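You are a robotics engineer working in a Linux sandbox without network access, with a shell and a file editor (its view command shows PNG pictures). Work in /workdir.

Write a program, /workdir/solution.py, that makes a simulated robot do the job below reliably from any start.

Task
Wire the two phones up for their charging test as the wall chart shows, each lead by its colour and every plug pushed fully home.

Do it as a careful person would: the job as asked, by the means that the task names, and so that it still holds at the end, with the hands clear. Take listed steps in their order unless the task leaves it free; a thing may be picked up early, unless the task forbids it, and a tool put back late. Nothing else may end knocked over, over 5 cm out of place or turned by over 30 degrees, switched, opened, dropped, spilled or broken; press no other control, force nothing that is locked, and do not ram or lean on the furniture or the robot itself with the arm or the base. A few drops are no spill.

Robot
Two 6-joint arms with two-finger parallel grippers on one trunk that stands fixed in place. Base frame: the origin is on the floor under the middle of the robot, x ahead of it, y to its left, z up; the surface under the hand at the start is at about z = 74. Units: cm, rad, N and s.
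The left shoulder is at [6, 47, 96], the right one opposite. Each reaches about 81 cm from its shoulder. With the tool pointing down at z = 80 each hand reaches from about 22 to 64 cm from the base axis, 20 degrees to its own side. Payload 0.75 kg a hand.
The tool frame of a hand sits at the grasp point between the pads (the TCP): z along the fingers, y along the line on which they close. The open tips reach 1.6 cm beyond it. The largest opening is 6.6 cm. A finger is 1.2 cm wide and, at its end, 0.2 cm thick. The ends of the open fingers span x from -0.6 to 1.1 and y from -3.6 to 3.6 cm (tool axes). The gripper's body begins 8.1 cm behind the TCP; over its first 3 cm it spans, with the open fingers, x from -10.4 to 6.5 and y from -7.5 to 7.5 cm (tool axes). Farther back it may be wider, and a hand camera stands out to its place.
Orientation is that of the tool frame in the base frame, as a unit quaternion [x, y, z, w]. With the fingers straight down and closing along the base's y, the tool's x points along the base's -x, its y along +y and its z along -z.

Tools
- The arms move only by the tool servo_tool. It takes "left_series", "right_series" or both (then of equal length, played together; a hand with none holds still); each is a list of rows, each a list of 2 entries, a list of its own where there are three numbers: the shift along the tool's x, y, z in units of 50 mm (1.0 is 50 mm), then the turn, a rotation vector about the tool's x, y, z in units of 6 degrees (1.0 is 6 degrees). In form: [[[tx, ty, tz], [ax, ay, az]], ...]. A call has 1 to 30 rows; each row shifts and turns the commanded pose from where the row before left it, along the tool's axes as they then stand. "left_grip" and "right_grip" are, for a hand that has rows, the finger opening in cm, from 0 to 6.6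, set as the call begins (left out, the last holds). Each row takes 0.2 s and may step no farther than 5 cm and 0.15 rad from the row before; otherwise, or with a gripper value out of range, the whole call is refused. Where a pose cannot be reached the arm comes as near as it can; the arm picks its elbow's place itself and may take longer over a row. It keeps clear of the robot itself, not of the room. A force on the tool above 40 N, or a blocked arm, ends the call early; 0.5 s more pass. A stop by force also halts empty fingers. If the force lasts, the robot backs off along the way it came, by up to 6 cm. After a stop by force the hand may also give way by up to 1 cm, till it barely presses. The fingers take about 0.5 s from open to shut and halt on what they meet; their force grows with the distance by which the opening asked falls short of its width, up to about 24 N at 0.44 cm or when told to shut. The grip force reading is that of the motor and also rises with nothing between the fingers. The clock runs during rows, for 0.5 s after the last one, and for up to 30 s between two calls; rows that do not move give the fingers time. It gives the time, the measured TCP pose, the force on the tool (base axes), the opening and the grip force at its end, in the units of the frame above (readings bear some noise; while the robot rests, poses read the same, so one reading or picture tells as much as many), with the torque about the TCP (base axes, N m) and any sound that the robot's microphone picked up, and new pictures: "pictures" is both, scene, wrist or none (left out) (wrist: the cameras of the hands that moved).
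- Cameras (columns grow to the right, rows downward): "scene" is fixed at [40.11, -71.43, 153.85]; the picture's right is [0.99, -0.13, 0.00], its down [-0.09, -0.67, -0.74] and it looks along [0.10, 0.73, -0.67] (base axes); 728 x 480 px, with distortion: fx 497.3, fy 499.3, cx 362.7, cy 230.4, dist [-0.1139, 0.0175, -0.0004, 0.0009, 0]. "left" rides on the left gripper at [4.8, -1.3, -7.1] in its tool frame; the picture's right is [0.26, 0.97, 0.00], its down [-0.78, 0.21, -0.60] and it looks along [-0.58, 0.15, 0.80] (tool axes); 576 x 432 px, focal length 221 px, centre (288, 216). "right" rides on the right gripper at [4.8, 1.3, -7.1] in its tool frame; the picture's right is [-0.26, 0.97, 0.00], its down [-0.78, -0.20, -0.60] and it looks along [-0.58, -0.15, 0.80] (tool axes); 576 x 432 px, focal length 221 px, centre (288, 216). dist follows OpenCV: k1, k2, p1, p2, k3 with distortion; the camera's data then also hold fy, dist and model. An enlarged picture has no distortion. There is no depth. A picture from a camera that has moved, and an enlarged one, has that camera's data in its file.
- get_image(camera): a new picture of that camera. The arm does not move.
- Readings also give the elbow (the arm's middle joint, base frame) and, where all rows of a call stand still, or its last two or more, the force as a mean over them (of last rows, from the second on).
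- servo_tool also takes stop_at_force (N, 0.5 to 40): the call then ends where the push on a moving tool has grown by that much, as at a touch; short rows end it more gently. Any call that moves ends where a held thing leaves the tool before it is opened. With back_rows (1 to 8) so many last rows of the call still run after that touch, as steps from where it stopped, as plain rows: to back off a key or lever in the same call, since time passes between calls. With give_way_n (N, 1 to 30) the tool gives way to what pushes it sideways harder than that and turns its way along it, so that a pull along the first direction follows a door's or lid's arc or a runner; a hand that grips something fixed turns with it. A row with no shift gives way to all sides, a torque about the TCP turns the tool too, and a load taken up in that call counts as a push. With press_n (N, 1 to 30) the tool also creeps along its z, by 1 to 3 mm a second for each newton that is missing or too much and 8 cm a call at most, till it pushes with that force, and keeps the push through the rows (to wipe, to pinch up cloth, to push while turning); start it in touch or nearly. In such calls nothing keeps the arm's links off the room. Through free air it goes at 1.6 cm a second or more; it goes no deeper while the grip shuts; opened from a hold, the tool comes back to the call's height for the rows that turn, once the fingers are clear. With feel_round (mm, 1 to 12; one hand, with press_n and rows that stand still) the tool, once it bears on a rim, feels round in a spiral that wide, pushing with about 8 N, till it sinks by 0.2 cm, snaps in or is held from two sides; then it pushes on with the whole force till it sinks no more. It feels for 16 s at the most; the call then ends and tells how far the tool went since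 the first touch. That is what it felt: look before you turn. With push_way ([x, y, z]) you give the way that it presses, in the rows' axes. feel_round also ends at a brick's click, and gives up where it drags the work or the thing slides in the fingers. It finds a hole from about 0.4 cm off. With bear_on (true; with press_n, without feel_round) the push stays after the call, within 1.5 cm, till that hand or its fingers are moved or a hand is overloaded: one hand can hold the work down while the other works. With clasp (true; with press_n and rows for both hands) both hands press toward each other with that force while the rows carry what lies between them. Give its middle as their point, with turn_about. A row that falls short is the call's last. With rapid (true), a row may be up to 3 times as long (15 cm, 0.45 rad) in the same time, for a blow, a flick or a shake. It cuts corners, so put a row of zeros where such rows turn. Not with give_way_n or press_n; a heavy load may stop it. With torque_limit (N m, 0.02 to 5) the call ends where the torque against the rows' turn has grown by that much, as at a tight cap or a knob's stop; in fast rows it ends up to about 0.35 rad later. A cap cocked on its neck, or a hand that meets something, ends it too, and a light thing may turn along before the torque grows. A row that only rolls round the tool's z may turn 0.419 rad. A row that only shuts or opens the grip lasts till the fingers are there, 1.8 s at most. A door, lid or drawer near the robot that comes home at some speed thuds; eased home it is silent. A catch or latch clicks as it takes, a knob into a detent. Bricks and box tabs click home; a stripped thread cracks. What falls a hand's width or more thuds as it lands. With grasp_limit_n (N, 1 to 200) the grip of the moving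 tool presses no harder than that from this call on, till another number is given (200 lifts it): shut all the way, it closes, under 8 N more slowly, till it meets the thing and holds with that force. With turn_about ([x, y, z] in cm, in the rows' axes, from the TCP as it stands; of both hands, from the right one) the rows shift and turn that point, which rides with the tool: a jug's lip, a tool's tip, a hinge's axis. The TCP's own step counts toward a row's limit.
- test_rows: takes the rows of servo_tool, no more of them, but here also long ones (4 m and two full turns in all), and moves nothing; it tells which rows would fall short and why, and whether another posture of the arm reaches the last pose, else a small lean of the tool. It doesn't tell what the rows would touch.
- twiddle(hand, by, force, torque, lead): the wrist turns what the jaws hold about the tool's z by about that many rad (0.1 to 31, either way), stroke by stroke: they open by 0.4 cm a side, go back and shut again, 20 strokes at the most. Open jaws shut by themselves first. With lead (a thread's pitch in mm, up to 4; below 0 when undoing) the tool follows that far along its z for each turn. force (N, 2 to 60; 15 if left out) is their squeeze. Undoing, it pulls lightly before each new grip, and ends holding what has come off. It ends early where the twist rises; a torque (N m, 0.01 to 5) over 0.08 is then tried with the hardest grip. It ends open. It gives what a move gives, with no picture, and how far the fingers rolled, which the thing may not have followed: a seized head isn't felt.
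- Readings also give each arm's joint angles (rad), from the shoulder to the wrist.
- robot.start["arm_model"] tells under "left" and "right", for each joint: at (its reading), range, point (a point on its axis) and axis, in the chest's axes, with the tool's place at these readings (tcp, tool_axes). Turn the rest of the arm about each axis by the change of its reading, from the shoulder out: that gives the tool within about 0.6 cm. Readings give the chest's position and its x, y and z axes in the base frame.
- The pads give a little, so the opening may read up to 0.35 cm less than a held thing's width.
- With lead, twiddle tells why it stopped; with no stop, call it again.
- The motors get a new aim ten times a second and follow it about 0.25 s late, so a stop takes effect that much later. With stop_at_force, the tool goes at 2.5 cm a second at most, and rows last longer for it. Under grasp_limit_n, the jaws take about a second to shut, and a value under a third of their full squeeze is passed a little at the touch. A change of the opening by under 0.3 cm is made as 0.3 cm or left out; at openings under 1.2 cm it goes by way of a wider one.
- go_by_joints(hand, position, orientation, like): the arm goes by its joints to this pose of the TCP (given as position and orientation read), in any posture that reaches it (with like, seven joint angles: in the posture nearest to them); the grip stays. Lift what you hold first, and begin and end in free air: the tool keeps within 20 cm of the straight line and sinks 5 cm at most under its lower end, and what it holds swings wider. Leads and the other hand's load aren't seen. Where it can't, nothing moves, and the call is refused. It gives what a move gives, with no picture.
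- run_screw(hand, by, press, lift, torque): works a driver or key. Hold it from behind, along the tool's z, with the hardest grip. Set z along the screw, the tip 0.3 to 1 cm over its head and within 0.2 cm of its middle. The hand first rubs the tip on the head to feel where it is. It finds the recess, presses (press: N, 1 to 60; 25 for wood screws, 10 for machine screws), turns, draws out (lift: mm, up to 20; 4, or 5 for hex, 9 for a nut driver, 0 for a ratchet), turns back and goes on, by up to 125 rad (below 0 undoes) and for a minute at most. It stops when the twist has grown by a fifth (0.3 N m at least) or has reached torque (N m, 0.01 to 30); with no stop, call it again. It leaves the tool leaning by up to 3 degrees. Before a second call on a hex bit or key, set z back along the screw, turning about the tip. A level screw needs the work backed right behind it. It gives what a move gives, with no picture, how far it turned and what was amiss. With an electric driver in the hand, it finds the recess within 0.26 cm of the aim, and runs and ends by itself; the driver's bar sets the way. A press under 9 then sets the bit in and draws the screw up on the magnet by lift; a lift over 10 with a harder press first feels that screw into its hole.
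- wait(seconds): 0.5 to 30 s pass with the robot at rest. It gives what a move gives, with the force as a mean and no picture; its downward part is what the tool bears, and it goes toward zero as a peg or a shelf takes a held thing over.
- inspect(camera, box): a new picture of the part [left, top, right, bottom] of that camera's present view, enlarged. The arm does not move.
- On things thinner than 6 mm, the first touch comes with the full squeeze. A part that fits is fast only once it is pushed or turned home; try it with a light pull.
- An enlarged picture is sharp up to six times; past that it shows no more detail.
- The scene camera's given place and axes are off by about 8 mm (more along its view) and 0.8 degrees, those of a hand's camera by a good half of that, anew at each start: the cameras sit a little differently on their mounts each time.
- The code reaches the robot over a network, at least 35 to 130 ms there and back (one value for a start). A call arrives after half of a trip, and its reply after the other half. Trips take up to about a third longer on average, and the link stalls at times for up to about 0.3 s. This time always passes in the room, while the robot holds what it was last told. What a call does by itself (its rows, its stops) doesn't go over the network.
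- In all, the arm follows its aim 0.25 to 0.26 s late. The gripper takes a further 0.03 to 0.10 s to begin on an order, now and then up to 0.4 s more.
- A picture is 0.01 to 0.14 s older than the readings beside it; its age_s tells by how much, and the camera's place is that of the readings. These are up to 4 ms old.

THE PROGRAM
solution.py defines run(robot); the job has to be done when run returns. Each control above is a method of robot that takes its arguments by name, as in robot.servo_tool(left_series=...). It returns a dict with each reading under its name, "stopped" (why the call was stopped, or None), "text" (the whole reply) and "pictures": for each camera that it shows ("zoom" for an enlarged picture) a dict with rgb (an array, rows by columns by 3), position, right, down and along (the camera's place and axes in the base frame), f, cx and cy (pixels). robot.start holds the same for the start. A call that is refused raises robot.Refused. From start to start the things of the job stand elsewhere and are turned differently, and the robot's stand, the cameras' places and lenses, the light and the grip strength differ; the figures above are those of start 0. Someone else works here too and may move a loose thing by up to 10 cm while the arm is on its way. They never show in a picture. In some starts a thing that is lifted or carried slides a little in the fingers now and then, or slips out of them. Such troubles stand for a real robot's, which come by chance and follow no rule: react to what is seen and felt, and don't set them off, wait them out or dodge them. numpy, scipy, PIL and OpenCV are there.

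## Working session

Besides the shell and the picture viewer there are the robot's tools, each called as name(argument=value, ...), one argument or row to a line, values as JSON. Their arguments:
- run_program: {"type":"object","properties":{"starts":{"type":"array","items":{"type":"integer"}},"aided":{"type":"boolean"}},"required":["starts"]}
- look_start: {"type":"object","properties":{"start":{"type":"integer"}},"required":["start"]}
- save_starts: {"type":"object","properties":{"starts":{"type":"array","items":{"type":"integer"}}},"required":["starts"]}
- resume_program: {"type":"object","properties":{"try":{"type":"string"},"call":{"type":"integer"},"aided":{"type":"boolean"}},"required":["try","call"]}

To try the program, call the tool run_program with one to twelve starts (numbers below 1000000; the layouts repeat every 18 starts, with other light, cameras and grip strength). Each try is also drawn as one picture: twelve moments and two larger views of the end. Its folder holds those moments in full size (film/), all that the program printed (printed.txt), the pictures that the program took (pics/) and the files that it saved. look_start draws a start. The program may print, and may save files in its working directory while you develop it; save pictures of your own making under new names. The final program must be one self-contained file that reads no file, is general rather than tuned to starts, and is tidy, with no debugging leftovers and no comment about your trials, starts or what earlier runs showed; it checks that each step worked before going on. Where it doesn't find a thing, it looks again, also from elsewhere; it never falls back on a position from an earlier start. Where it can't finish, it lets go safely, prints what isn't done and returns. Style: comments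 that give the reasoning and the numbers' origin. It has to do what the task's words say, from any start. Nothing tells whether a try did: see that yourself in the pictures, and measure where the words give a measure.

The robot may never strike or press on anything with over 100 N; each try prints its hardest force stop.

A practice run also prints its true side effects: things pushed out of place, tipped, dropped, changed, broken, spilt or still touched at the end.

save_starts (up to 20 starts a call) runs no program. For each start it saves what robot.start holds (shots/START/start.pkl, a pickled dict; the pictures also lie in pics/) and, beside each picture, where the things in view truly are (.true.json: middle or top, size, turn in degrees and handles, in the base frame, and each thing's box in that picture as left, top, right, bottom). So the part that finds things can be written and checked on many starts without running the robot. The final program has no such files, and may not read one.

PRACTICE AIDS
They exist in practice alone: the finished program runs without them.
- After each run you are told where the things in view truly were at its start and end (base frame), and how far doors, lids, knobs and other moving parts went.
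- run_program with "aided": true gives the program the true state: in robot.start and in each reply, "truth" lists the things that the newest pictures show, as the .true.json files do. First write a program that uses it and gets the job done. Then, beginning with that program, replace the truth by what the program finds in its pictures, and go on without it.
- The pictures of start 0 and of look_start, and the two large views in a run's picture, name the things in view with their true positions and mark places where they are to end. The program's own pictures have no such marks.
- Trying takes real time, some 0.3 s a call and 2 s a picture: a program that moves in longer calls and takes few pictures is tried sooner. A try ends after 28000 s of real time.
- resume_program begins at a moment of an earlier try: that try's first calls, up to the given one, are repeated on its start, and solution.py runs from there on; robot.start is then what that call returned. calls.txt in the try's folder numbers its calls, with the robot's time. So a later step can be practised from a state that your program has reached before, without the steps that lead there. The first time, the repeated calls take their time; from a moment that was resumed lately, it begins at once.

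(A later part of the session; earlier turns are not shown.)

```bash
cd /workdir; cat src/10_geom.py src/20_view.py src/30_shapes.py
```

```text
import cv2
import numpy as np
from scipy.ndimage import gaussian_filter1d
from scipy.spatial import ConvexHull
from scipy.spatial.transform import Rotation

# ---------------------------------------------------------------------------
# Poses: 4 x 4 matrices, lengths in cm.
# ---------------------------------------------------------------------------


def pose(position=(0, 0, 0), axes=None):
    matrix = np.eye(4)
    matrix[:3, 3] = position
    if axes is not None:
        matrix[:3, :3] = axes
    return matrix


def shift(x=0.0, y=0.0, z=0.0):
    return pose((x, y, z))


def turn(axis, degrees):
    return pose(axes=Rotation.from_euler(axis, degrees, degrees=True).as_matrix())


def inverse(matrix):
    axes = matrix[:3, :3].T
    return pose(-axes @ matrix[:3, 3], axes)


def carry(matrix, points):
    return np.asarray(points, float) @ matrix[:3, :3].T + matrix[:3, 3]


def twist(matrix):
    """A small pose as six numbers: its shift and its rotation vector."""
    return np.r_[matrix[:3, 3], Rotation.from_matrix(matrix[:3, :3]).as_rotvec()]


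def untwist(six):
    return pose(six[:3], Rotation.from_rotvec(six[3:]).as_matrix())


def heading(matrix):
    """Direction of a frame's x axis seen from above, in degrees."""
    return float(np.degrees(np.arctan2(matrix[1, 0], matrix[0, 0])))


def upright(x, y, z, degrees):
    return shift(x, y, z) @ turn("z", degrees)


def hand_axes(pitch):
    """Tool axes with the fingers pointing along +x, `pitch` degrees downward."""
    return turn("y", 90.0 + pitch)


def unit(vectors):
    return vectors / (np.linalg.norm(vectors, axis=-1, keepdims=True) + 1e-12)


def spots(xs, ys, zs):
    """All points with one of these x, one of these y and one of these z."""
    return np.stack(np.meshgrid(xs, ys, zs), -1).reshape(-1, 3).astype(float)


def spread(cm, degrees):
    """Standard deviations of a pose along and about its own axes."""
    return np.r_[np.broadcast_to(cm, 3), np.radians(np.broadcast_to(degrees, 3))]


# ---------------------------------------------------------------------------
# Pictures, and fitting a known shape to their edges.
# ---------------------------------------------------------------------------

# Weights on (r, g, b) whose sum is higher inside an outline than outside it.
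DARKER = (-0.33, -0.34, -0.33)
BRIGHTER = (0.33, 0.34, 0.33)
LESS_GREEN = (0.0, -1.0, 0.0)
MORE_RED = (1.0, 0.0, 0.0)
REDDER = (0.8, -0.8, 0.0)
BLUER = (-0.7, -0.2, 0.9)
MORE_BLUE = (0.0, 0.0, 1.0)


class View:
    """A picture from a hand camera, with the poses of camera and tool."""

    def __init__(self, picture, tool, mount, opening):
        self.rgb = np.asarray(picture["rgb"], np.float32)
        self.f = picture["f"]
        # The given centre counts from the picture's corner, arrays from a pixel's middle.
        self.centre = np.array([picture["cx"], picture["cy"]]) - 0.5
        self.size = np.array(self.rgb.shape[1::-1])
        self.tool = tool
        self.camera = tool @ mount
        self.eye = self.camera[:3, 3]
        self.opening = opening

    def pixels(self, points):
        local = (np.asarray(points, float) - self.eye) @ self.camera[:3, :3]
        return self.centre + self.f * local[..., :2] / np.maximum(local[..., 2:], 0.1)

    def rays(self, pixels):
        flat = (np.asarray(pixels, float) - self.centre) / self.f
        return np.concatenate([flat, np.ones_like(flat[..., :1])], -1) @ self.camera[:3, :3].T

    def inside(self, pixels, margin=3):
        return np.all((pixels > margin) & (pixels < self.size - 1 - margin), axis=-1)

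    def behind(self, points, solid, where, margin=0.0):
        """Which points does a convex solid (its face planes, posed at `where`) hide?"""
        back = inverse(where)
        start = solid[:, :3] @ carry(back, self.eye) + solid[:, 3] - margin
        slope = carry(back, points) @ solid[:, :3].T + solid[:, 3] - margin - start
        with np.errstate(divide="ignore", invalid="ignore"):
            crossing = -start / slope
        enter = np.where(slope < 0, crossing, 0.0).max(-1)
        leave = np.where(slope > 0, crossing, 1.0).min(-1)
        return enter < np.minimum(leave, 1.0)

    def behind_fingers(self, points, margin=0.08):
        hidden = np.zeros(len(points), bool)
        for side in (-1, 1):
            where = self.tool @ shift(y=side * self.opening / 2)
            for solid in FINGER_SOLIDS[side]:
                hidden |= self.behind(points, solid, where, margin)
        return hidden

    def over_fingers(self, points, margin=0.08):
        """Which points show in the picture where a finger is, before it or behind it?"""
        return self.behind_fingers(self.eye + 40.0 * unit(points - self.eye), margin)


class Outline:
    """Points on a thing's edges, in its own frame.

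    Each has the edge's direction (the inside lies to its left, as the camera
    sees it), colour weights that tell inside from outside, and a part name.
    """

    def __init__(self, points, tangents, weights, part):
        self.points = np.asarray(points, float).reshape(-1, 3)
        self.tangents = np.broadcast_to(tangents, self.points.shape)
        self.weights = np.broadcast_to(weights, self.points.shape)
        self.parts = np.broadcast_to(part, len(self.points))

    def __add__(self, other):
        return Outline(*(np.concatenate([a, b]) for a, b in zip(self.columns(), other.columns())))

    def __getitem__(self, chosen):
        return Outline(*(column[chosen] for column in self.columns()))

    def columns(self):
        return self.points, self.tangents, self.weights, self.parts


def line(start, end, count, weights, part, span=(0.06, 0.94)):
    start, end = np.array(start, float), np.array(end, float)
    along = np.linspace(*span, count)[:, None]
    return Outline(start + along * (end - start), unit(end - start), weights, part)


def rectangle(y, z, width, height, counts, weights, part):
    """A rectangle about (y, z) on a front, which is the plane x = 0 seen from -x."""
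    corners = [(0, y + a * width / 2, z + b * height / 2) for a, b in ((1, -1), (-1, -1), (-1, 1), (1, 1))]
    sides = [line(corners[k], corners[(k + 1) % 4], counts[k % 2], weights, part, (0.12, 0.88))
             for k in range(4)]
    return sum(sides[1:], sides[0])


def circle(y, z, radius, count, weights, part):
    angle = np.arange(count) * 2 * np.pi / count
    zero = np.zeros(count)
    return Outline(np.c_[zero, y - radius * np.cos(angle), z + radius * np.sin(angle)],
                   np.c_[zero, np.sin(angle), np.cos(angle)], weights, part)


def normals_in(view, points, tangents):
    """Pixels of edge points, and the direction in the picture that leads outside."""
    pixels = view.pixels(points)
    along = unit(view.pixels(points + 0.01 * tangents) - pixels)
    return pixels, np.stack([-along[..., 1], along[..., 0]], -1)


def sample(image, pixels):
    """Values of an image at a 2-D array of pixel places."""
    return cv2.remap(image, np.asarray(pixels, np.float32), None, cv2.INTER_LINEAR,
                     borderMode=cv2.BORDER_REPLICATE)


def find_edges(view, pixels, normals, weights, reach):
    """Along each normal, the offset of the likeliest edge, and whether there is one."""
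    offsets = np.arange(-reach - 3, reach + 3.01, 0.5)
    across = pixels[:, None] + offsets[None, :, None] * normals[:, None]
    sideways = normals[:, None, ::-1] * (1, -1)
    profile = sum(sample(view.rgb, across + k * sideways) for k in (-1.5, -0.5, 0.5, 1.5)) / 4
    slope = gaussian_filter1d(np.einsum("nsk,nk->ns", profile, weights), 2.2, axis=1, order=1, mode="nearest")
    # Scaled so that a sharp step gives its height as a share of the local brightness.
    level = gaussian_filter1d(profile.max(2), 5, axis=1, mode="nearest").mean(1, keepdims=True)
    step = -6.5 * slope / (level + 15)
    peak = np.zeros(step.shape, bool)
    peak[:, 4:-4] = (step[:, 4:-4] >= step[:, 3:-5]) & (step[:, 4:-4] > step[:, 5:-3])
    peak &= step > 0.09
    merit = np.where(peak, np.sqrt(np.abs(step)) * np.exp(-0.5 * (offsets / reach) ** 2), 0)
    best = np.clip(merit.argmax(1), 1, len(offsets) - 2)
    before, top, after = (step[np.arange(len(best)), best + k] for k in (-1, 0, 1))
    fraction = np.clip(0.5 * (before - after) / (before - 2 * top + after - 1e-9), -1, 1)
    return offsets[best] + 0.5 * fraction, merit.max(1) > 0


class Fit:
    """A fitted pose, its standard deviations, and which edge points agree with it."""

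    def __init__(self, where, deviation, parts, agree):
        self.pose, self.deviation, self.parts, self.agree = where, deviation, parts, agree

    def chosen(self, parts):
        return np.isin(self.parts, parts) if parts else np.ones(len(self.parts), bool)

    def count(self, *parts):
        return int(self.agree[self.chosen(parts)].sum())

    def share(self, *parts):
        return self.count(*parts) / max(1, self.chosen(parts).sum())


def slide_outline(view, outline_of, guess, reach, step, depths=(0,), turns=(0,)):
    """The pose near `guess` whose outline best meets the picture's edges, by trying all.

    It is shifted across the line of sight by up to `reach` in steps of `step`,
    along it by each of `depths` (all cm), and turned about its z by `turns` (degrees).
    """
    outline = outline_of(view, guess)
    outline = outline[view.inside(view.pixels(carry(guess, outline.points)), -60)]
    if len(outline.points) < 5:
        return guess
    outline = outline[::1 + len(outline.points) // 100]
    sight = carry(guess, outline.points).mean(0) - view.eye
    right = unit(np.cross(sight, (0.01, 0, 1)))
    steps = np.arange(-round(reach / step), round(reach / step) + 1) * step
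    shifts = spots(steps, steps, depths) @ np.array([right, np.cross(unit(sight), right), unit(sight)])
    width = max(1.5, step * view.f / np.linalg.norm(sight))
    image = cv2.GaussianBlur(view.rgb, (0, 0), width / 2)
    best, found = -np.inf, guess
    for degrees in turns:
        where = guess @ turn("z", degrees)
        points = carry(where, outline.points)
        normals = normals_in(view, points, outline.tangents @ where[:3, :3].T)[1]
        pixels = view.pixels(points + shifts[:, None])
        inner, outer = sample(image, pixels - width * normals), sample(image, pixels + width * normals)
        contrast = np.sum((inner - outer) * outline.weights, 2) / (np.maximum(inner, outer).max(2) + 15)
        score = np.sum(np.clip(contrast, -0.25, 0.25) * view.inside(pixels), axis=1)
        if score.max() > best:
            best, found = score.max(), pose(shifts[score.argmax()]) @ where
    return found


def fit_outline(views, outline_of, guess, deviation, reach, start=None):
    """Move a thing from `guess` till its outline lies on the pictures' edges.

    outline_of(view, pose) gives the edge points that can be seen. `deviation`
    says how well the guess is trusted; `reach` (cm) is how far from the
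    outline edges are sought at first. It then shrinks to about two pixels.
    """
    where = guess if start is None else start
    for stage in (1.0, 0.6, 0.35, 0.2, 0.1, 0.0):
        matches, parts = [], []
        for view in views:
            outline = outline_of(view, where)
            points = carry(where, outline.points)
            pixels, normals = normals_in(view, points, outline.tangents @ where[:3, :3].T)
            shown = view.inside(pixels)
            if not shown.any():
                continue
            outline, pixels, normals = outline[shown], pixels[shown], normals[shown]
            distance = np.median(np.linalg.norm(points[shown] - view.eye, axis=1))
            span = max(2.5, stage * reach * view.f / distance)
            offsets, found = find_edges(view, pixels, normals, outline.weights, span)
            matches.append((view, outline.points, pixels + offsets[:, None] * normals, normals, found, span))
            parts.append(outline.parts)
        if not matches:
            return Fit(guess, deviation, np.array([], str), np.array([], bool))
        for _ in range(4):
            information = np.diag(deviation ** -2.0)
            pull = -information @ twist(inverse(guess) @ where)
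            agree = []
            for view, points, targets, normals, found, span in matches:
                misses = np.sum((targets - view.pixels(carry(where, points))) * normals, 1)
                rates = miss_rates(view, where, points, normals)
                # Cauchy weights drop stray edges. Neighbouring points err alike,
                # so each counts as if it were good to a pixel or so only.
                scale = max(0.6, span / 4)
                trust = found / (1 + (misses / scale) ** 2) / (2 * scale) ** 2
                information = information + (rates.T * trust) @ rates
                pull = pull + rates.T @ (trust * misses)
                agree.append(found & (np.abs(misses) < 1.2))
            where = where @ untwist(np.linalg.solve(information, pull))
    return Fit(where, np.sqrt(np.diag(np.linalg.inv(information))), np.concatenate(parts), np.concatenate(agree))


def miss_rates(view, where, points, normals):
    """How fast each point moves along its normal (px) as the thing shifts and turns."""
    local = inverse(view.camera) @ where
    seen = carry(local, points)
    depth = np.maximum(seen[:, 2:], 0.1)
    gradient = np.c_[normals, -np.sum(normals * seen[:, :2], 1, keepdims=True) / depth] * view.f / depth
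    gradient = gradient @ local[:3, :3]
    return np.c_[gradient, np.cross(points, gradient)]


# ---------------------------------------------------------------------------
# The shapes of the fingers, plugs and devices. The sizes were measured by
# fitting these same shapes to enlarged pictures from several sides.
# ---------------------------------------------------------------------------

TABLE = 74.0

# A finger in tool axes, y counted outward from the pad. Its end is an edge
# along x; from there it widens and leans outward up to a round knuckle.
FINGER_NEAR, FINGER_FAR = (0.78, 0.0, 1.6), (-0.19, -0.01, 1.59)
FINGER_OUTER, FINGER_BACK, FINGER_SIDE = (0.78, 0.23, 1.6), (-2.66, 0.69, -5.21), (1.82, 2.43, -3.51)
FINGER_BLADE = [FINGER_NEAR, FINGER_FAR, FINGER_OUTER, (-0.19, 0.23, 1.59), FINGER_BACK, FINGER_SIDE,
                (1.9, 0.52, -3.7), (-2.66, 2.6, -5.21)]
FINGER_KNUCKLE = [(x, y, z) for y in (0.62, 2.6) for x, z in
                  ((1.9, -3.7), (2.75, -4.3), (3.0, -5.2), (2.4, -6.2), (2.4, -8.0), (-2.7, -8.0), (-2.7, -5.3))]
FINGER_SOLIDS = {side: [ConvexHull(np.multiply(corners, (1, side, 1))).equations
                        for corners in (FINGER_BLADE, FINGER_KNUCKLE)] for side in (-1, 1)}


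def finger_outline(opening):
    """The straight edges of both fingers near their ends, in tool axes."""
    pieces = []
    for side in (-1, 1):
        for start, end, count, span in ((FINGER_OUTER, FINGER_SIDE, 14, (0.04, 0.6)),
                                        (FINGER_FAR, FINGER_NEAR, 6, (0.2, 0.8)),
                                        (FINGER_BACK, FINGER_FAR, 18, (0.35, 0.96))):
            start, end = (np.multiply(np.add(p, (0, opening / 2, 0)), (1, side, 1)) for p in (start, end))
            piece = line(start, end, count, DARKER, "finger", span)
            piece.tangents = piece.tangents * -side
            pieces.append(piece)
    return sum(pieces[1:], pieces[0])


def rounded_section(x, width, height, radius):
    angles = (np.repeat(np.arange(4), 4) + np.tile(np.linspace(0, 1, 4), 4)) * np.pi / 2
    corners = np.repeat([(1, 1), (-1, 1), (-1, -1), (1, -1)], 4, axis=0)
    middle = corners * (width / 2 - radius, height / 2 - radius)
    return np.c_[np.full(16, x), middle + radius * np.c_[np.cos(angles), np.sin(angles)]]


class PlugShape:
    """A plug: a rounded body, a metal tip before it and a sleeve on the cord behind.

    Its frame lies in the middle of the shoulder, which meets the device when
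    the plug is home; x points to the tip and y along the body's width.
    """

    SLEEVE = 0.9
    BEVEL = 0.04

    def __init__(self, name, length, width, height, radius, tip, tip_width, tip_height):
        self.name, self.length, self.width, self.height, self.tip = name, length, width, height, tip
        self.round = tip_width == tip_height
        edge = self.BEVEL
        body = [rounded_section(x, width - 2 * less, height - 2 * less, radius - less)
                for x, less in ((0, edge), (-edge, 0), (edge - length, 0), (-length, edge))]
        metal = [rounded_section(x, tip_width - less, tip_height - less,
                                 0.499 * (tip_width - less) if self.round else 0.01)
                 for x, less in ((0, 0), (tip - 0.2, 0), (tip, 0.45 * tip_height))]
        sleeve = [rounded_section(x, size, size, 0.499 * size)
                  for x, size in ((-length, 0.73), (-length - self.SLEEVE, 0.53))]
        self.corners = {"body": np.vstack(body), "tip": np.vstack(metal), "sleeve": np.vstack(sleeve)}
        self.solids = {part: ConvexHull(corners).equations for part, corners in self.corners.items()}
        self.box = spots((-length - self.SLEEVE, tip), (-width / 2, width / 2), (-height / 2, height / 2))

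    def outline(self, view, where, weights):
        """The silhouette of body and sleeve. The metal mirrors its surroundings and is left out."""
        pieces = []
        for part in ("body", "sleeve"):
            corners = self.corners[part]
            pixels = view.pixels(carry(where, corners))
            ring = cv2.convexHull(pixels.astype(np.float32), returnPoints=False)[::-1, 0]
            if len(ring) < 3:
                continue
            # Points evenly spaced round the silhouette, as the picture shows it.
            ring = np.r_[ring, ring[0]]
            run = np.r_[0, np.cumsum(np.linalg.norm(np.diff(pixels[ring], axis=0), axis=1) + 1e-6)]
            places = np.linspace(0, run[-1], 90 if part == "body" else 36, endpoint=False)
            index = np.searchsorted(run, places, side="right") - 1
            start, end = corners[ring[index]], corners[ring[index + 1]]
            points = start + ((places - run[index]) / np.diff(run)[index])[:, None] * (end - start)
            far = view.eye + 200.0 * unit(carry(where, points) - view.eye)
            other = self.solids["sleeve" if part == "body" else "body"]
            keep = ~view.behind(far, other, where, 0.03) & ~view.behind(far, self.cord(), where)
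            keep &= ~view.behind(carry(where, points), self.solids["tip"], where, -0.02)
            names = np.where(points[:, 0] > -0.1, "shoulder", part)
            pieces.append(Outline(points, unit(end - start), weights, names)[keep])
        return sum(pieces, Outline([], (1, 0, 0), weights, "body"))

    def cord(self):
        """Face planes of the first centimetre of cord, 0.4 cm thick, behind the sleeve."""
        back = self.length + self.SLEEVE
        return np.array([(1, 0, 0, back), (-1, 0, 0, -back - 1.0), (0, 1, 0, -0.21), (0, -1, 0, -0.21),
                         (0, 0, 1, -0.21), (0, 0, -1, -0.21)], float)


BANANA = PlugShape("banana", 2.8, 1.1, 1.1, 0.23, 1.6, 0.4, 0.4)
WIDE = PlugShape("wide USB", 2.7, 1.7, 0.96, 0.21, 0.9, 1.2, 0.45)
SMALL = PlugShape("small USB", 2.4, 1.3, 0.81, 0.18, 0.65, 0.84, 0.27)

PLUG_WEIGHTS = {"black": LESS_GREEN, "red": REDDER, "blue": BLUER, "white": MORE_BLUE}

# A device's frame lies on the table under the middle of its front, with x
# pointing into the device and z up. Sockets are given as (y, z) on the front.
SOCKETS = {
    "supply": {"MINUS": (3.0, 4.0), "PLUS": (-3.0, 4.0)},
    "meter": {"MINUS": (7.6, 4.0), "PLUS": (3.04, 4.0), "OUT A": (-2.85, 4.0), "OUT B": (-7.6, 4.0)},
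    "holder": {"white phone": (5.5, 4.0), "blue phone": (-5.5, 4.0)},
}


# Depth, half width and height of each device.
DEVICE_SIZES = {"supply": (19.6, 6.3, 15.0), "meter": (14.0, 10.0, 9.6), "holder": (15.2, 11.0, 4.7)}


def box_solid(low, high):
    return np.c_[np.vstack([np.eye(3), -np.eye(3)]), np.r_[np.negative(high), low]]


DEVICE_SOLIDS = {name: box_solid((0, -half, 0), (depth, half, height))
                 for name, (depth, half, height) in DEVICE_SIZES.items()}


def banana_socket(y, z, name):
    return circle(y, z, 0.75, 24, LESS_GREEN, name) + circle(y, z, 0.24, 8, DARKER, name)


def meter_outline():
    outline = line((0.1, 10, 0.55), (0.1, -10, 0.55), 30, MORE_RED, "case")
    for name, (y, z) in SOCKETS["meter"].items():
        outline += (rectangle(y, z, 1.33, 0.57, (8, 4), DARKER, name) if name.startswith("OUT")
                    else banana_socket(y, z, name))
    for y in (4.3, -4.3):
        outline += rectangle(y, 7.34, 7.6, 1.82, (12, 4), DARKER, "display")
    return outline


def supply_outline():
    corners = [(0, 6.1, 14.8), (0, 6.1, 0.6), (0, -6.1, 0.6), (0, -6.1, 14.8)]
    outline = rectangle(0, 9.8, 10.0, 2.0, (12, 4), DARKER, "display")
    outline += rectangle(0, 12.32, 10.0, 2.2, (12, 4), DARKER, "display")
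    for start, end in zip(corners, corners[1:]):
        outline += line(start, end, 20, BRIGHTER, "case")
    for name, (y, z) in SOCKETS["supply"].items():
        outline += banana_socket(y, z, name)
    return outline


def holder_outline():
    outline = line((0.7, 11, 0.3), (0.7, -11, 0.3), 16, LESS_GREEN, "case")
    for (name, (y, z)), weights in zip(SOCKETS["holder"].items(), (BRIGHTER, BLUER)):
        outline += rectangle(y, z, 0.96, 0.37, (8, 4), DARKER, name)
        outline += line((0, y + 2.6, 3.4), (0, y - 2.6, 3.4), 14, weights, "case")
        screen = [(0.41, y + 3.35, 4.7), (0.41, y - 3.35, 4.7), (14.82, y - 3.35, 4.7), (14.82, y + 3.35, 4.7)]
        for k, count in enumerate((14, 14, 6, 14)):
            outline += line(screen[k], screen[(k + 1) % 4], count, np.negative(weights), "display", (0.1, 0.9))
    return outline


DEVICE_OUTLINES = {"meter": meter_outline(), "supply": supply_outline(), "holder": holder_outline()}
```

```bash
cd /workdir; cat src/35_finding.py src/40_arm.py tools/dev.py tools/dv.py tools/off.py tools/build.sh; ls src; ls runs/012_start0 runs/012_start0/dbg
```

```text
# ---------------------------------------------------------------------------
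# Finding things roughly, by their colours.
# ---------------------------------------------------------------------------


def ramp(values, zero, one):
    return np.clip((values - zero) / (one - zero), 0, 1).astype(np.float32)


def colour_maps(view):
    """How surely each pixel has each colour, from 0 to 1.

    Colours are taken relative to the green mat, which cancels the camera's
    cast and exposure. In logs of r / g and b / g, greys lie 0.25 and 0.15
    above the mat; white is 0.5 lighter than it and black 0.6 darker.
    """
    logs = np.log(cv2.GaussianBlur(view.rgb, (0, 0), 0.6) + 4.0)
    redness, blueness, light = logs[..., 0] - logs[..., 1], logs[..., 2] - logs[..., 1], logs[..., 1]
    mat = (redness < -0.03) & (blueness < 0.0) & (redness + blueness < -0.25) & (light > np.log(40))
    if mat.sum() > 200:
        redness, blueness, light = (plane - np.median(plane[mat]) for plane in (redness, blueness, light))
        # Sunlight falls on parts of the mat, so lightness is taken against the mat close by.
        light = light - cv2.blur(light * mat, (41, 41)) / (cv2.blur(mat.astype(np.float32), (41, 41)) + 0.2)
    red = ramp(redness, 0.55, 0.9) * ramp(blueness, -0.5, -0.2)
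    blue = ramp(blueness - 0.5 * redness, 0.25, 0.6) * ramp(light, -1.3, -0.9)
    yellow = ramp(blueness, -0.3, -0.6) * ramp(redness, 0.15, 0.3)
    plain = (1 - red) * (1 - blue) * (1 - yellow)
    grey = plain * ramp(redness + blueness, 0.12, 0.26)
    return {"red": red, "blue": blue, "yellow": yellow, "mat": plain - grey,
            "white": grey * ramp(light, -0.2, 0.05), "black": grey * ramp(light, -0.1, -0.35)}


def open_view(view):
    """1 where the picture is not taken up by the fingers, else 0."""
    columns, rows = np.meshgrid(*(np.arange(1.5, size, 4) for size in view.size))
    points = view.eye + 40.0 * unit(view.rays(np.c_[columns.ravel(), rows.ravel()]))
    free = ~view.behind_fingers(points, 0.1).reshape(rows.shape)
    return cv2.resize(free.astype(np.float32), tuple(int(size) for size in view.size))


# Places on and before each device, with the colour that shows there.
DEVICE_COLOURS = {
    "meter": [("yellow", spots(0, np.linspace(-9, 9, 8), (1.3, 2.5))),
              ("yellow", spots((0.5, 6, 12), (-9, 0, 9), 9.6)),
              ("black", spots(0, (-7, -4.3, -1.5, 1.5, 4.3, 7), 7.34)),
              ("mat", spots((-2.5, -1), np.linspace(-11, 11, 8), 0))],
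    "supply": [("white", spots(0, (-5.2, 0, 5.2), (1.4, 2.6, 4.5, 7.3))),
               ("black", spots(0, (-4.2, -1.4, 1.4, 4.2), (9.8, 12.3))),
               ("red", spots(0, (-3.5, -2.5), (3.7, 4.3))),
               ("mat", spots((-2.5, -1), np.linspace(-7, 7, 6), 0))],
    "holder": [("white", spots(0, (2.5, 3.5, 4.5, 6.5, 7.5, 8.5), (3.8, 4.4))),
               ("blue", spots(0, (-2.5, -3.5, -4.5, -6.5, -7.5, -8.5), (3.8, 4.4))),
               ("black", spots((2.5, 5), (-7.5, -5.5, -3.5, 3.5, 5.5, 7.5), 4.7)),
               ("mat", spots((-2.5, -1), np.linspace(-10, 10, 6), 0))],
}


def rough_device(view, name):
    """The device's likeliest place on the bench, trying all to a centimetre and 5 degrees."""
    colours, free = colour_maps(view), open_view(view)
    places = spots(np.arange(36, 72.0), np.arange(-52, 52.0), TABLE)[:, None]
    best, found = -1.0, None
    for degrees in range(-40, 41, 5):
        score = 0.0
        for colour, points in DEVICE_COLOURS[name]:
            pixels = view.pixels(places + carry(turn("z", degrees), points))
            # A hidden spot speaks neither for nor against.
            seen = sample(free, pixels) * view.inside(pixels, 0)
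            score = score + np.mean(seen * sample(colours[colour], pixels) + 0.25 * (1 - seen), axis=1)
        if score.max() > best:
            best, found = score.max(), upright(*places[score.argmax(), 0], degrees)
    return found


def plug_stencil(degrees, cell):
    """Weights that answer to a plug seen from above: body and cord, and nothing round its nose."""
    steps = np.arange(-24, 25) * cell
    x, y = np.meshgrid(steps, steps, indexing="ij")
    along, across, _ = np.moveaxis(carry(turn("z", -degrees), np.dstack([x, y, 0 * x])), -1, 0)
    across = np.abs(across)
    parts = ((0.75, (np.abs(along) < 1.15) & (across < 0.52)),
             (0.25, (along < -1.5) & (along > -3.2) & (across < 0.2)),
             (-0.35, (along > 2.0) & (along < 3.4) & (across < 0.9)),
             (-0.35, (np.abs(along) < 1.5) & (across > 1.4) & (across < 1.9)),
             (-0.3, (along < -2.2) & (along > -3.2) & (across > 0.7) & (across < 1.3)))
    return sum(weight * part / part.sum() for weight, part in parts).astype(np.float32)


def rough_plugs(view, colour, solids):
    """Poses (of the body's middle) where a loose plug of that colour may lie, likeliest first.

    `solids` are (face planes, pose) of known things: what shows there is no loose plug.
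    """
    cell = 0.15
    points = np.stack(np.meshgrid(np.arange(16, 68, cell), np.arange(-58, 58, cell), [TABLE + 0.5],
                                  indexing="ij"), -1)[:, :, 0]
    pixels = view.pixels(points)
    seen = sample(open_view(view), pixels) * view.inside(pixels, 0)
    colours = colour_maps(view)
    plan, mat = ((sample(colours[name], pixels) * seen).astype(np.float32) for name in (colour, "mat"))
    headings = np.arange(-180, 180, 10)
    answers = np.array([cv2.filter2D(plan, -1, plug_stencil(degrees, cell)) for degrees in headings])
    score = answers.max(0) * ramp(cv2.blur(mat, (35, 35)), 0.15, 0.45)
    peaks = np.argwhere((score >= cv2.dilate(score, np.ones((13, 13)))) & (score > (0.5 if colour == "black" else 0.62)))
    found = []
    for i, j in sorted(peaks, key=lambda peak: -score[tuple(peak)]):
        if not any(view.behind(points[i, j][None], solid, where)[0] for solid, where in solids):
            found.append(upright(*points[i, j], headings[answers[:, i, j].argmax()]))
    return found

# ---------------------------------------------------------------------------
# The arms.
# ---------------------------------------------------------------------------

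JOINTS = [0, 1, 3, 4, 5, 6]  # the third of the seven readings belongs to no joint
FULL_OPEN = 6.6
STILL = [[0.0, 0.0, 0.0], [0.0, 0.0, 0.0]]
# N m per rad: force readings against the joints' lag, with the tool held fast.
STIFFNESS = np.array([77.0, 210.0, 160.0, 50.0, 95.0, 12.0])
# Friction leaves a joint 5 to 15 mrad behind its command. A run-up of three
# times that is sure to take up the lag from one side.
RUN_UP = np.array([0.02, 0.045, 0.045, 0.02, 0.025, 0.025])


def camera_pose(picture):
    axes = np.column_stack([picture["right"], picture["down"], picture["along"]])
    return pose(picture["position"], Rotation.from_matrix(axes).as_matrix())


class Chain:
    """An arm's kinematics, from robot.start["arm_model"]."""

    def __init__(self, start, side):
        model = start["arm_model"][side]
        chest = pose(start["chest position"], np.transpose(start["chest axes"]))
        self.at = np.array(model["at"])[JOINTS]
        self.limits = np.array(model["range"])[JOINTS]
        self.points = carry(chest, model["point"])[JOINTS]
        self.axes = unit(np.array(model["axis"])[JOINTS] @ chest[:3, :3].T)
        self.tool = chest @ pose(model["tcp"], Rotation.from_matrix(np.transpose(model["tool_axes"])).as_matrix())

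    def forward(self, angles):
        """The tool's pose, and how it shifts and turns (base axes) with each joint."""
        turns = Rotation.from_rotvec(self.axes * (angles - self.at)[:, None]).as_matrix()
        moved, points, axes = np.eye(4), [], []
        for point, axis, matrix in zip(self.points, self.axes, turns):
            points.append(carry(moved, point))
            axes.append(moved[:3, :3] @ axis)
            moved = moved @ pose(point - matrix @ point, matrix)
        tool = moved @ self.tool
        return tool, np.vstack([np.cross(axes, tool[:3, 3] - np.array(points)).T, np.transpose(axes)])

    def solve(self, target, angles):
        """Joint angles near `angles` that give the target, or None."""
        scale = np.array([1, 1, 1, 20, 20, 20.0])  # a radian counts like the hand's length
        for _ in range(40):
            tool, rates = self.forward(angles)
            miss = difference(tool, target) * scale
            if np.abs(miss).max() < 0.005:
                return angles
            rates = rates * scale[:, None]
            step = np.linalg.solve(rates.T @ rates + 0.02 * np.eye(6), rates.T @ miss)
            angles = angles + step * min(1.0, 0.3 / np.abs(step).max())
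        return None

    def ease(self, poses, angles):
        """How well the arm can follow these poses: 1 at best, 0 or less if it cannot.

        It must stay off the joints' limits, the stretched elbow and the
        straight wrist, where the forearm would have to spin round.
        """
        worst = 1.0
        for target in poses:
            angles = self.solve(target, angles)
            if angles is None:
                return 0.0
            room = np.minimum(angles - self.limits[:, 0], self.limits[:, 1] - angles).min()
            worst = min(worst, (room - 0.05) / 0.25, (angles[2] - 0.3) / 0.5, (angles[4] - 0.1) / 0.3)
            if worst <= 0:
                break
        return worst


def difference(start, end):
    """Shift and turn from one pose to another, in base axes."""
    return np.r_[end[:3, 3] - start[:3, 3], Rotation.from_matrix(end[:3, :3] @ start[:3, :3].T).as_rotvec()]


def displaced(start, six):
    return pose(start[:3, 3] + six[:3], Rotation.from_rotvec(six[3:]).as_matrix() @ start[:3, :3])


def waypoints(start, end, step, count=None):
    """Poses on the straight way to `end`, at most `step` cm and 0.12 rad apart."""
    way = difference(start, end)
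    count = count or int(np.ceil(max(np.linalg.norm(way[:3]) / step, np.linalg.norm(way[3:]) / 0.12, 1)))
    return [displaced(start, way * (k + 1) / count) for k in range(count)]


def route(start, targets, step):
    poses = [start]
    for target in targets:
        poses += waypoints(poses[-1], target, step)
    return poses[1:]


class Setback(Exception):
    """A step did not work; the text says which."""


class Arm:
    """One arm with its camera. `aim` is the commanded pose, `tool` the measured one."""

    def __init__(self, robot, side):
        self.robot, self.side = robot, side
        self.chain = Chain(robot.start, side)
        self.read(robot.start)
        self.aim = self.tool
        self.told_mount = inverse(self.tool) @ camera_pose(robot.start["pictures"][side])
        self.mount = self.told_mount
        self.sounds = ""

    def read(self, reply):
        side = self.side
        self.reply = reply
        self.tool = pose(reply[side + "_position"], Rotation.from_quat(reply[side + "_orientation"]).as_matrix())
        self.angles = np.array(reply[side + "_joint angles"])[JOINTS]
        self.force = np.array(reply[side + "_wrist_force"])
        self.opening = reply[side + "_grip_width"]

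    def play(self, poses, grip=None, rest=0, **options):
        """Command these poses, a row each. True if the call ran to its end."""
        rows, last = [], self.aim
        for target in poses:
            step = twist(inverse(last) @ target)
            rows.append([(step[:3] / 5.0).tolist(), (np.degrees(step[3:]) / 6.0).tolist()])
            last = target
        rows += [STILL] * rest
        if grip is not None:
            options[self.side + "_grip"] = float(grip)
        for first in range(0, len(rows), 30):
            self.read(self.robot.servo_tool(**{self.side + "_series": rows[first:first + 30]}, **options))
            self.sounds += "".join(text for text in self.reply["text"].splitlines() if text.startswith("heard"))
            if self.reply["stopped"] or "out of reach" in self.reply["text"]:
                self.aim = self.tool
                return False
        self.aim = last
        return True

    def move(self, *targets, step=2.5, **options):
        return self.play(route(self.aim, targets, step), **options)

    def joints_for(self, target):
        angles = self.chain.solve(target, self.angles)
        if angles is None:
            raise Setback("the place is out of reach")
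        return angles

    def arrive(self, aim, way, distance):
        """Come to `aim` along the direction `way`, from `distance` cm before it.

        Each joint comes briskly and always from the same side. Its lag is then
        the same each time, to half a millimetre at the tool, and so an error
        that was seen after one arrival can be taken off the next aim.
        """
        angles = self.joints_for(aim)
        travel = np.linalg.solve(self.chain.forward(angles)[1], np.r_[way * distance, 0, 0, 0])
        extra = np.sign(travel) * np.maximum(RUN_UP - np.abs(travel), 0)
        poses = [self.chain.forward(angles - travel * left - extra * left ** 2)[0] for left in (1, 1, 2 / 3, 1 / 3, 0)]
        # The chain's pose for these angles is a hair off the aim; the last row is the aim itself.
        return self.play(route(self.aim, poses[:-1] + [aim], 2.5), rest=3)

    def pushing(self, point, force):
        """The aim at which the soft joints push with `force` (N) at `point`, from where they stand.

        A plain step ahead would push mostly along the arm, not along the step.
        """
        angles = self.joints_for(self.tool)
        tool, rates = self.chain.forward(angles)
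        torques = rates.T @ np.r_[force, np.cross(point - tool[:3, 3], force)] / 100.0
        return self.chain.forward(angles + torques / STIFFNESS)[0]

    def view_of(self, picture):
        return View(picture, camera_pose(picture) @ inverse(self.told_mount), self.mount, self.opening)

    def look(self):
        return self.view_of(self.robot.get_image(camera=self.side)["pictures"][self.side])

    def look_at(self, points, margin=0.0):
        """An enlarged picture that holds these points, and `margin` cm round them."""
        whole = self.robot.start["pictures"][self.side]
        view = View(whole, self.tool, self.mount, self.opening)
        points = np.reshape(points, (-1, 3))
        pixels = view.pixels(points)
        border = margin * view.f / np.linalg.norm(points - view.eye, axis=1).min()
        zoom = np.clip(np.min(view.size / (np.ptp(pixels, axis=0) + 2 * border + 1)), 1.0, 6.0)
        if zoom < 1.1:
            return self.look()
        half = np.ceil(view.size[0] / zoom / 8) * np.array([4, 3])
        middle = np.round(np.clip((pixels.min(0) + pixels.max(0)) / 2, half, view.size - half))
        box = [int(value) for value in np.r_[middle - half, middle + half]]
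        return self.view_of(self.robot.inspect(camera=self.side, box=box)["pictures"]["zoom"])

    def calibrate(self, picture):
        """Find where the camera truly sits, from the fingers in its picture."""
        view = View(picture, np.eye(4), self.told_mount, self.opening)
        outline = finger_outline(self.opening)
        # The mount is off by some millimetres: try shifts of up to 1.3 cm, then fit.
        steps = np.arange(-1.3, 1.31, 0.1)
        shifts = np.stack(np.meshgrid(steps, steps, steps[::2]), -1).reshape(-1, 1, 3)
        pixels, normals = normals_in(view, outline.points + shifts, outline.tangents)
        level = np.log(cv2.GaussianBlur(view.rgb.mean(2), (0, 0), 1.5) + 10)
        contrast = sample(level, pixels + 2.5 * normals) - sample(level, pixels - 2.5 * normals)
        best = pose(shifts[np.clip(contrast, -0.5, 0.5).sum(1).argmax(), 0])
        fit = fit_outline([view], lambda *_: outline, best, spread(0.5, 0.35), 0.25)
        self.mount = inverse(fit.pose) @ self.told_mount
        return fit.share() > 0.6



# ---- dev only ----
import pickle, sys
np.set_printoptions(precision=2, suppress=True, linewidth=170)
class Log:
    def __init__(self,robot):
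        self.r=robot; self.start=robot.start; self.Refused=robot.Refused
        self.f=open('log.pkl','wb'); self.n=0; self.truth={}
        self._put('start',{},robot.start)
    def _put(self,name,kw,rep):
        d={k:v for k,v in rep.items() if k!='pictures'}
        if rep.get('truth'): self.truth=rep['truth']
        d['pictures']={c:{a:(b if a!='rgb' else cv2.imencode('.png',b)[1]) for a,b in p.items()} for c,p in (rep.get('pictures') or {}).items()}
        for p in (rep.get('pictures') or {}).values(): p['call']=self.n
        pickle.dump((self.n,name,kw,d),self.f); self.f.flush()
    def __getattr__(self,name):
        def call(**kw):
            rep=getattr(self.r,name)(**kw); self.n+=1; self._put(name,kw,rep)
            odd=[l for l in rep.get('text','').split('\n') if l and not l.startswith(('left_','right_','chest','clock','left joints','right joints')) and 'times; it has' not in l and name=='servo_tool']
            odd=[l[:110] for l in odd if not l.startswith('stops so far')]
            if odd and LOGF: print(f'   [{self.n}]',odd,file=LOGF,flush=True)
            return rep
        return call
_vinit=View.__init__
def _vi(self,picture,*a):
    _vinit(self,picture,*a); self.call=picture.get('call',-1)
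View.__init__=_vi
def draw(view,outline,where,im=None):
    im=view.rgb.astype('u1').copy() if im is None else im
    if not len(outline.points): return im
    px,nr=normals_in(view,carry(where,outline.points),outline.tangents@where[:3,:3].T)
    ok=view.inside(px)
    if not ok.any(): return im
    off,found=find_edges(view,px[ok],nr[ok],outline.weights[ok],2.5)
    for u,o,f in zip(px[ok],off,found):
        cv2.circle(im,(int(u[0]*16),int(u[1]*16)),18,(0,255,255) if f and abs(o)<1.2 else (255,0,255),-1,cv2.LINE_AA,4)
    return im
_fit=fit_outline
DRAWN={}
def fit_outline(views,outline_of,*a,**k):
    f=_fit(views,outline_of,*a,**k); f.dbg=(views,outline_of); return f
def keep(f,tag=''):
    views,outline_of=f.dbg
    for v in views:
        im=DRAWN[v.call]=draw(v,outline_of(v,f.pose),f.pose,DRAWN.get(v.call)); 
        import os; os.makedirs('dbg',exist_ok=True); cv2.imwrite(f'dbg/{v.call:04d}.jpg',im[...,::-1],[1,92])
def six(T):
    t=twist(T); return f'{t[:3]} {np.degrees(t[3:]).round(1)}'
def resumed(robot,run):
    """dev: make a resumed robot.start look like a full start"""
    import glob
    first=pickle.load(open(glob.glob(f'/workdir/runs/{run:03d}_*')[0]+'/log.pkl','rb'))[3]
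    for p in first['pictures'].values(): p['rgb']=cv2.imdecode(p['rgb'],1)
    now=dict(robot.start); robot=Log(robot); robot.start=first
    arms={h:Arm(robot,h) for h in('left','right')}
    for h,a in arms.items(): a.calibrate(first['pictures'][h]); a.read(now); a.aim=a.tool
    return robot,arms
LOGF=None
def note(arm,*a):
    global LOGF
    LOGF=LOGF or open('notes.txt','w')
    print(arm.robot.n,arm.side[0].upper(),*[round(x,2) if isinstance(x,float) else x for x in a],file=LOGF,flush=True)
def finish(robot):
    robot.get_image(camera='scene')
import sys,glob; sys.path.insert(0,'/workdir/tools'); from mont import mont
d=glob.glob(f'/workdir/runs/{int(sys.argv[1]):03d}_*')[0]; fs=[]
for a in sys.argv[4:]:
    lo,hi=(map(int,a.split('-')) if '-' in a else (int(a),int(a)))
    fs+=[f for f in sorted(glob.glob(d+'/dbg/*.jpg')) if lo<=int(f[-8:-4])<=hi]
mont(fs,'/workdir/view/a.png',int(sys.argv[2]),float(sys.argv[3]),[f[-8:-4] for f in fs])
"""offline: exec the solution + dev helpers"""
import sys,glob; sys.path.insert(0,'/workdir/tools')
exec(''.join(open(f).read() for f in sorted(glob.glob('/workdir/src/[0-9]*.py'))+['/workdir/tools/dev.py']))
from lg import load,getpic; from mont import mont
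class FakeRobot:
    def __init__(s,start): s.start=start
#!/bin/bash
cd /workdir; cat src/[0-9]*.py tools/dev.py "$@" > solution.py
10_geom.py
20_view.py
30_shapes.py
35_finding.py
40_arm.py
50_job.py
runs/012_start0:
calls.txt
dbg
film
film.png
log.pkl
notes.txt
pics
printed.txt
solution.py

runs/012_start0/dbg:
0003.jpg
0006.jpg
0009.jpg
0010.jpg
0012.jpg
0016.jpg
0017.jpg
0019.jpg
0023.jpg
0024.jpg
0026.jpg
0028.jpg
0030.jpg
0033.jpg
0035.jpg
0041.jpg
0042.jpg
0044.jpg
0046.jpg
0048.jpg
0051.jpg
0053.jpg
0054.jpg
0057.jpg
0058.jpg
0060.jpg
0061.jpg
0063.jpg
0064.jpg
0066.jpg
0067.jpg
0069.jpg
0070.jpg
0078.jpg
0085.jpg
0087.jpg
0089.jpg
0091.jpg
0094.jpg
0096.jpg
0102.jpg
0103.jpg
0105.jpg
0107.jpg
0109.jpg
0112.jpg
0114.jpg
0115.jpg
0118.jpg
0119.jpg
0121.jpg
0122.jpg
0124.jpg
```

View /workdir/runs/012_start0/film.png

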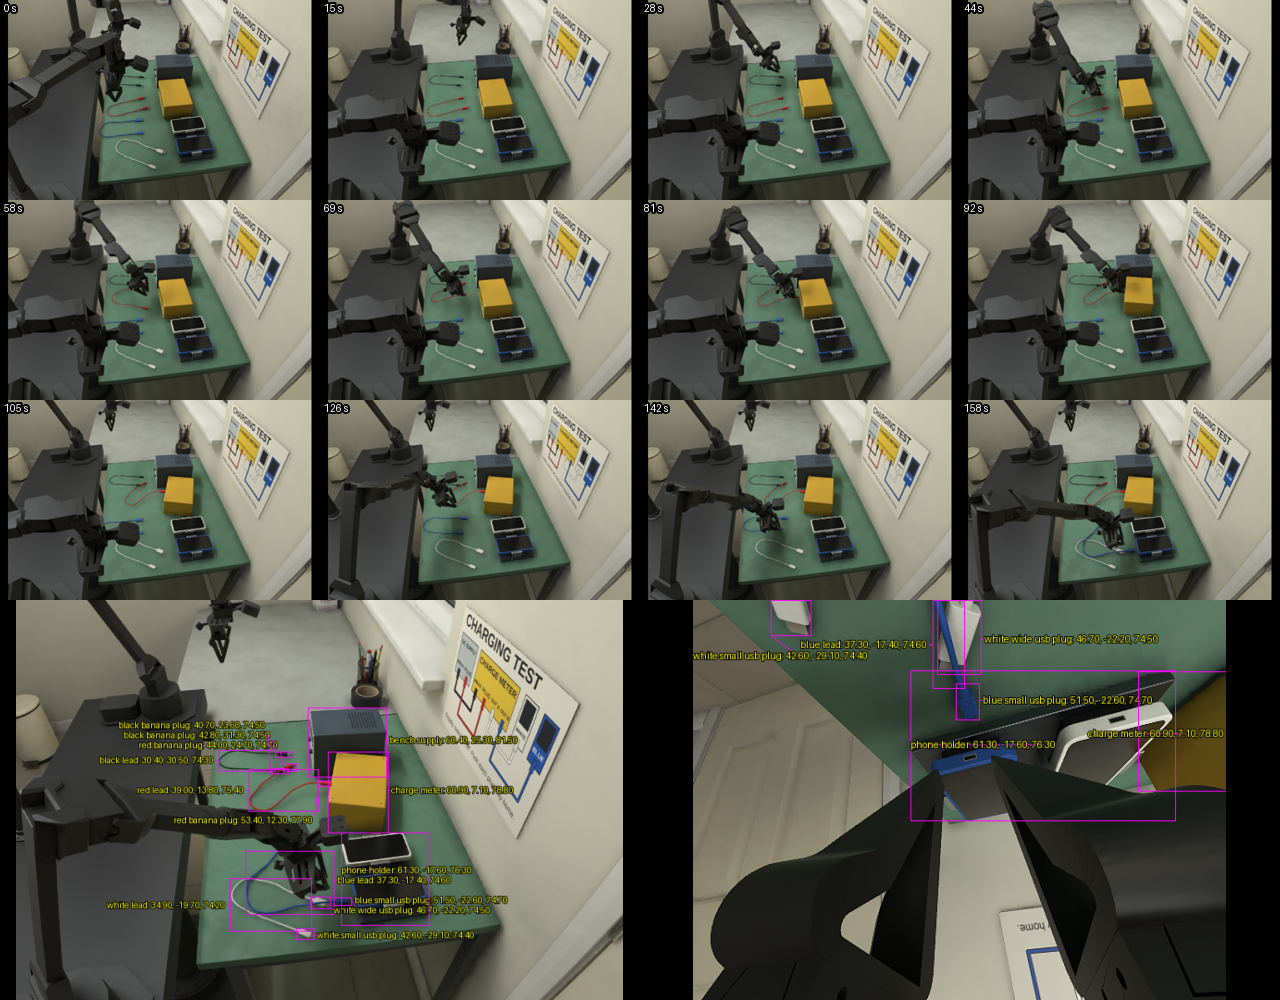

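```bash
cd /workdir; python3 tools/dv.py 12 3 0.8 3-19; cat runs/012_start0/printed.txt | head -30
```

```text
Not done: black banana plug into supply MINUS: the plug is not where it was.
Not done: black banana plug into meter MINUS: the plug is not where it was.
Not done: red banana plug into supply PLUS: the device is not where it was.
Not done: red banana plug into meter PLUS: the device is not where it was.
Not done: blue wide USB plug into meter OUT B: the device is not where it was.
Not done: blue small USB plug into holder blue phone: the device is not where it was.
Traceback (most recent call last):
  File "solution.py", line 1175, in run
    Job(robot).do()
    ~~~~~~~~~~~~~^^
  File "solution.py", line 1166, in do
    self.connect(end)
    ~~~~~~~~~~~~^^^^^
  File "solution.py", line 1142, in connect
    known = next(hand for hand in self.hands if end.device in hand.devices)
StopIteration
```

View /workdir/view/a.png

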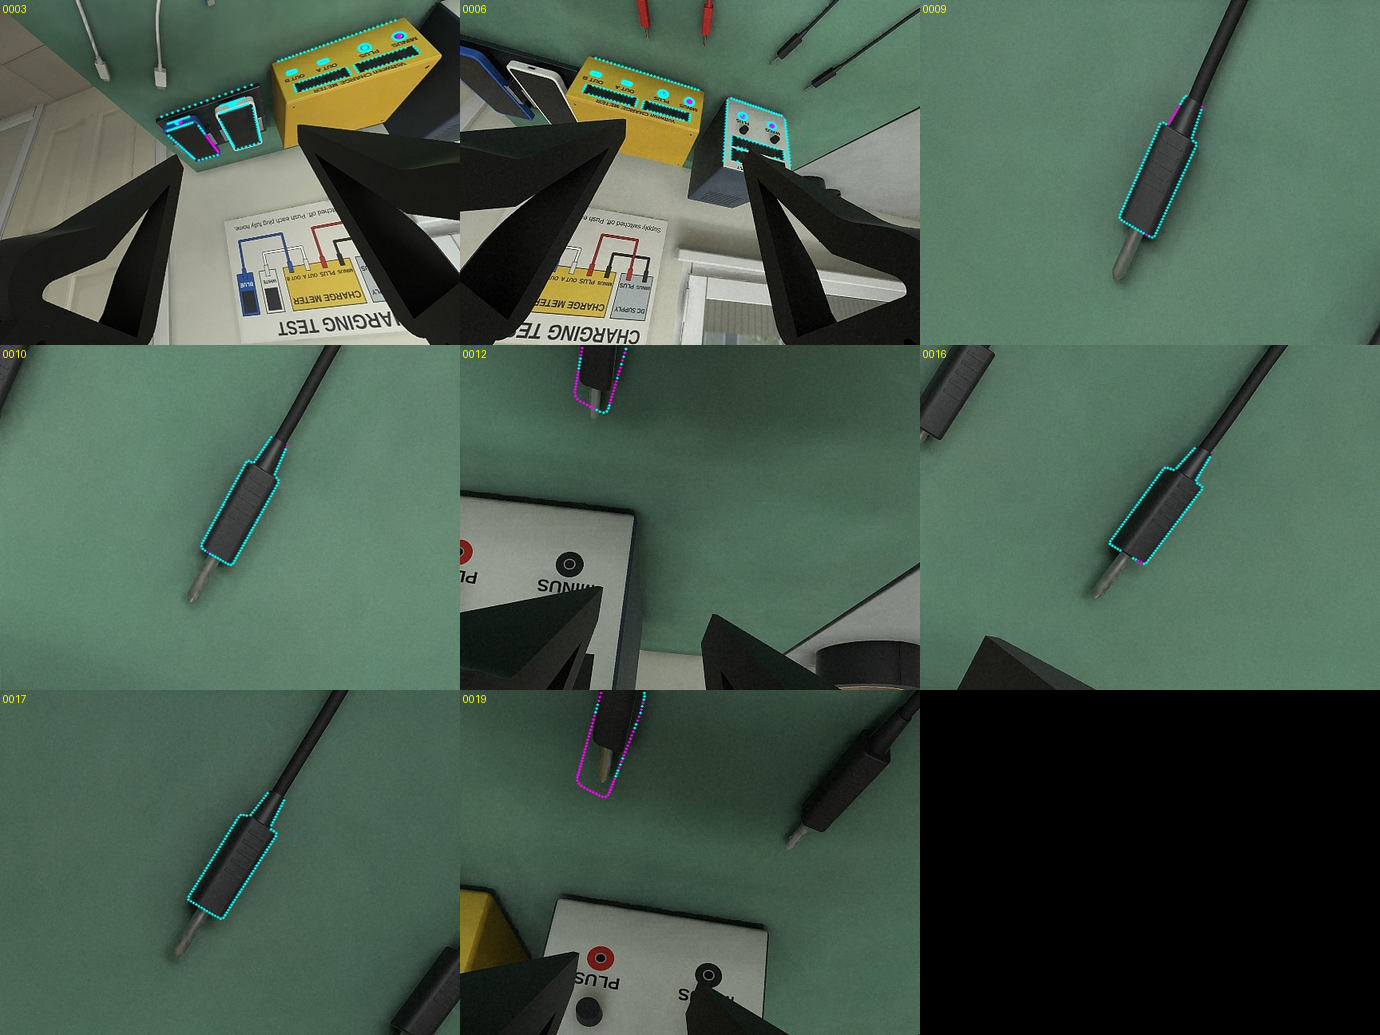

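```bash
cd /workdir; python3 tools/dv.py 12 3 0.8 35 53 57 60 66 69 78 96 124
```

```text
(no output)
```

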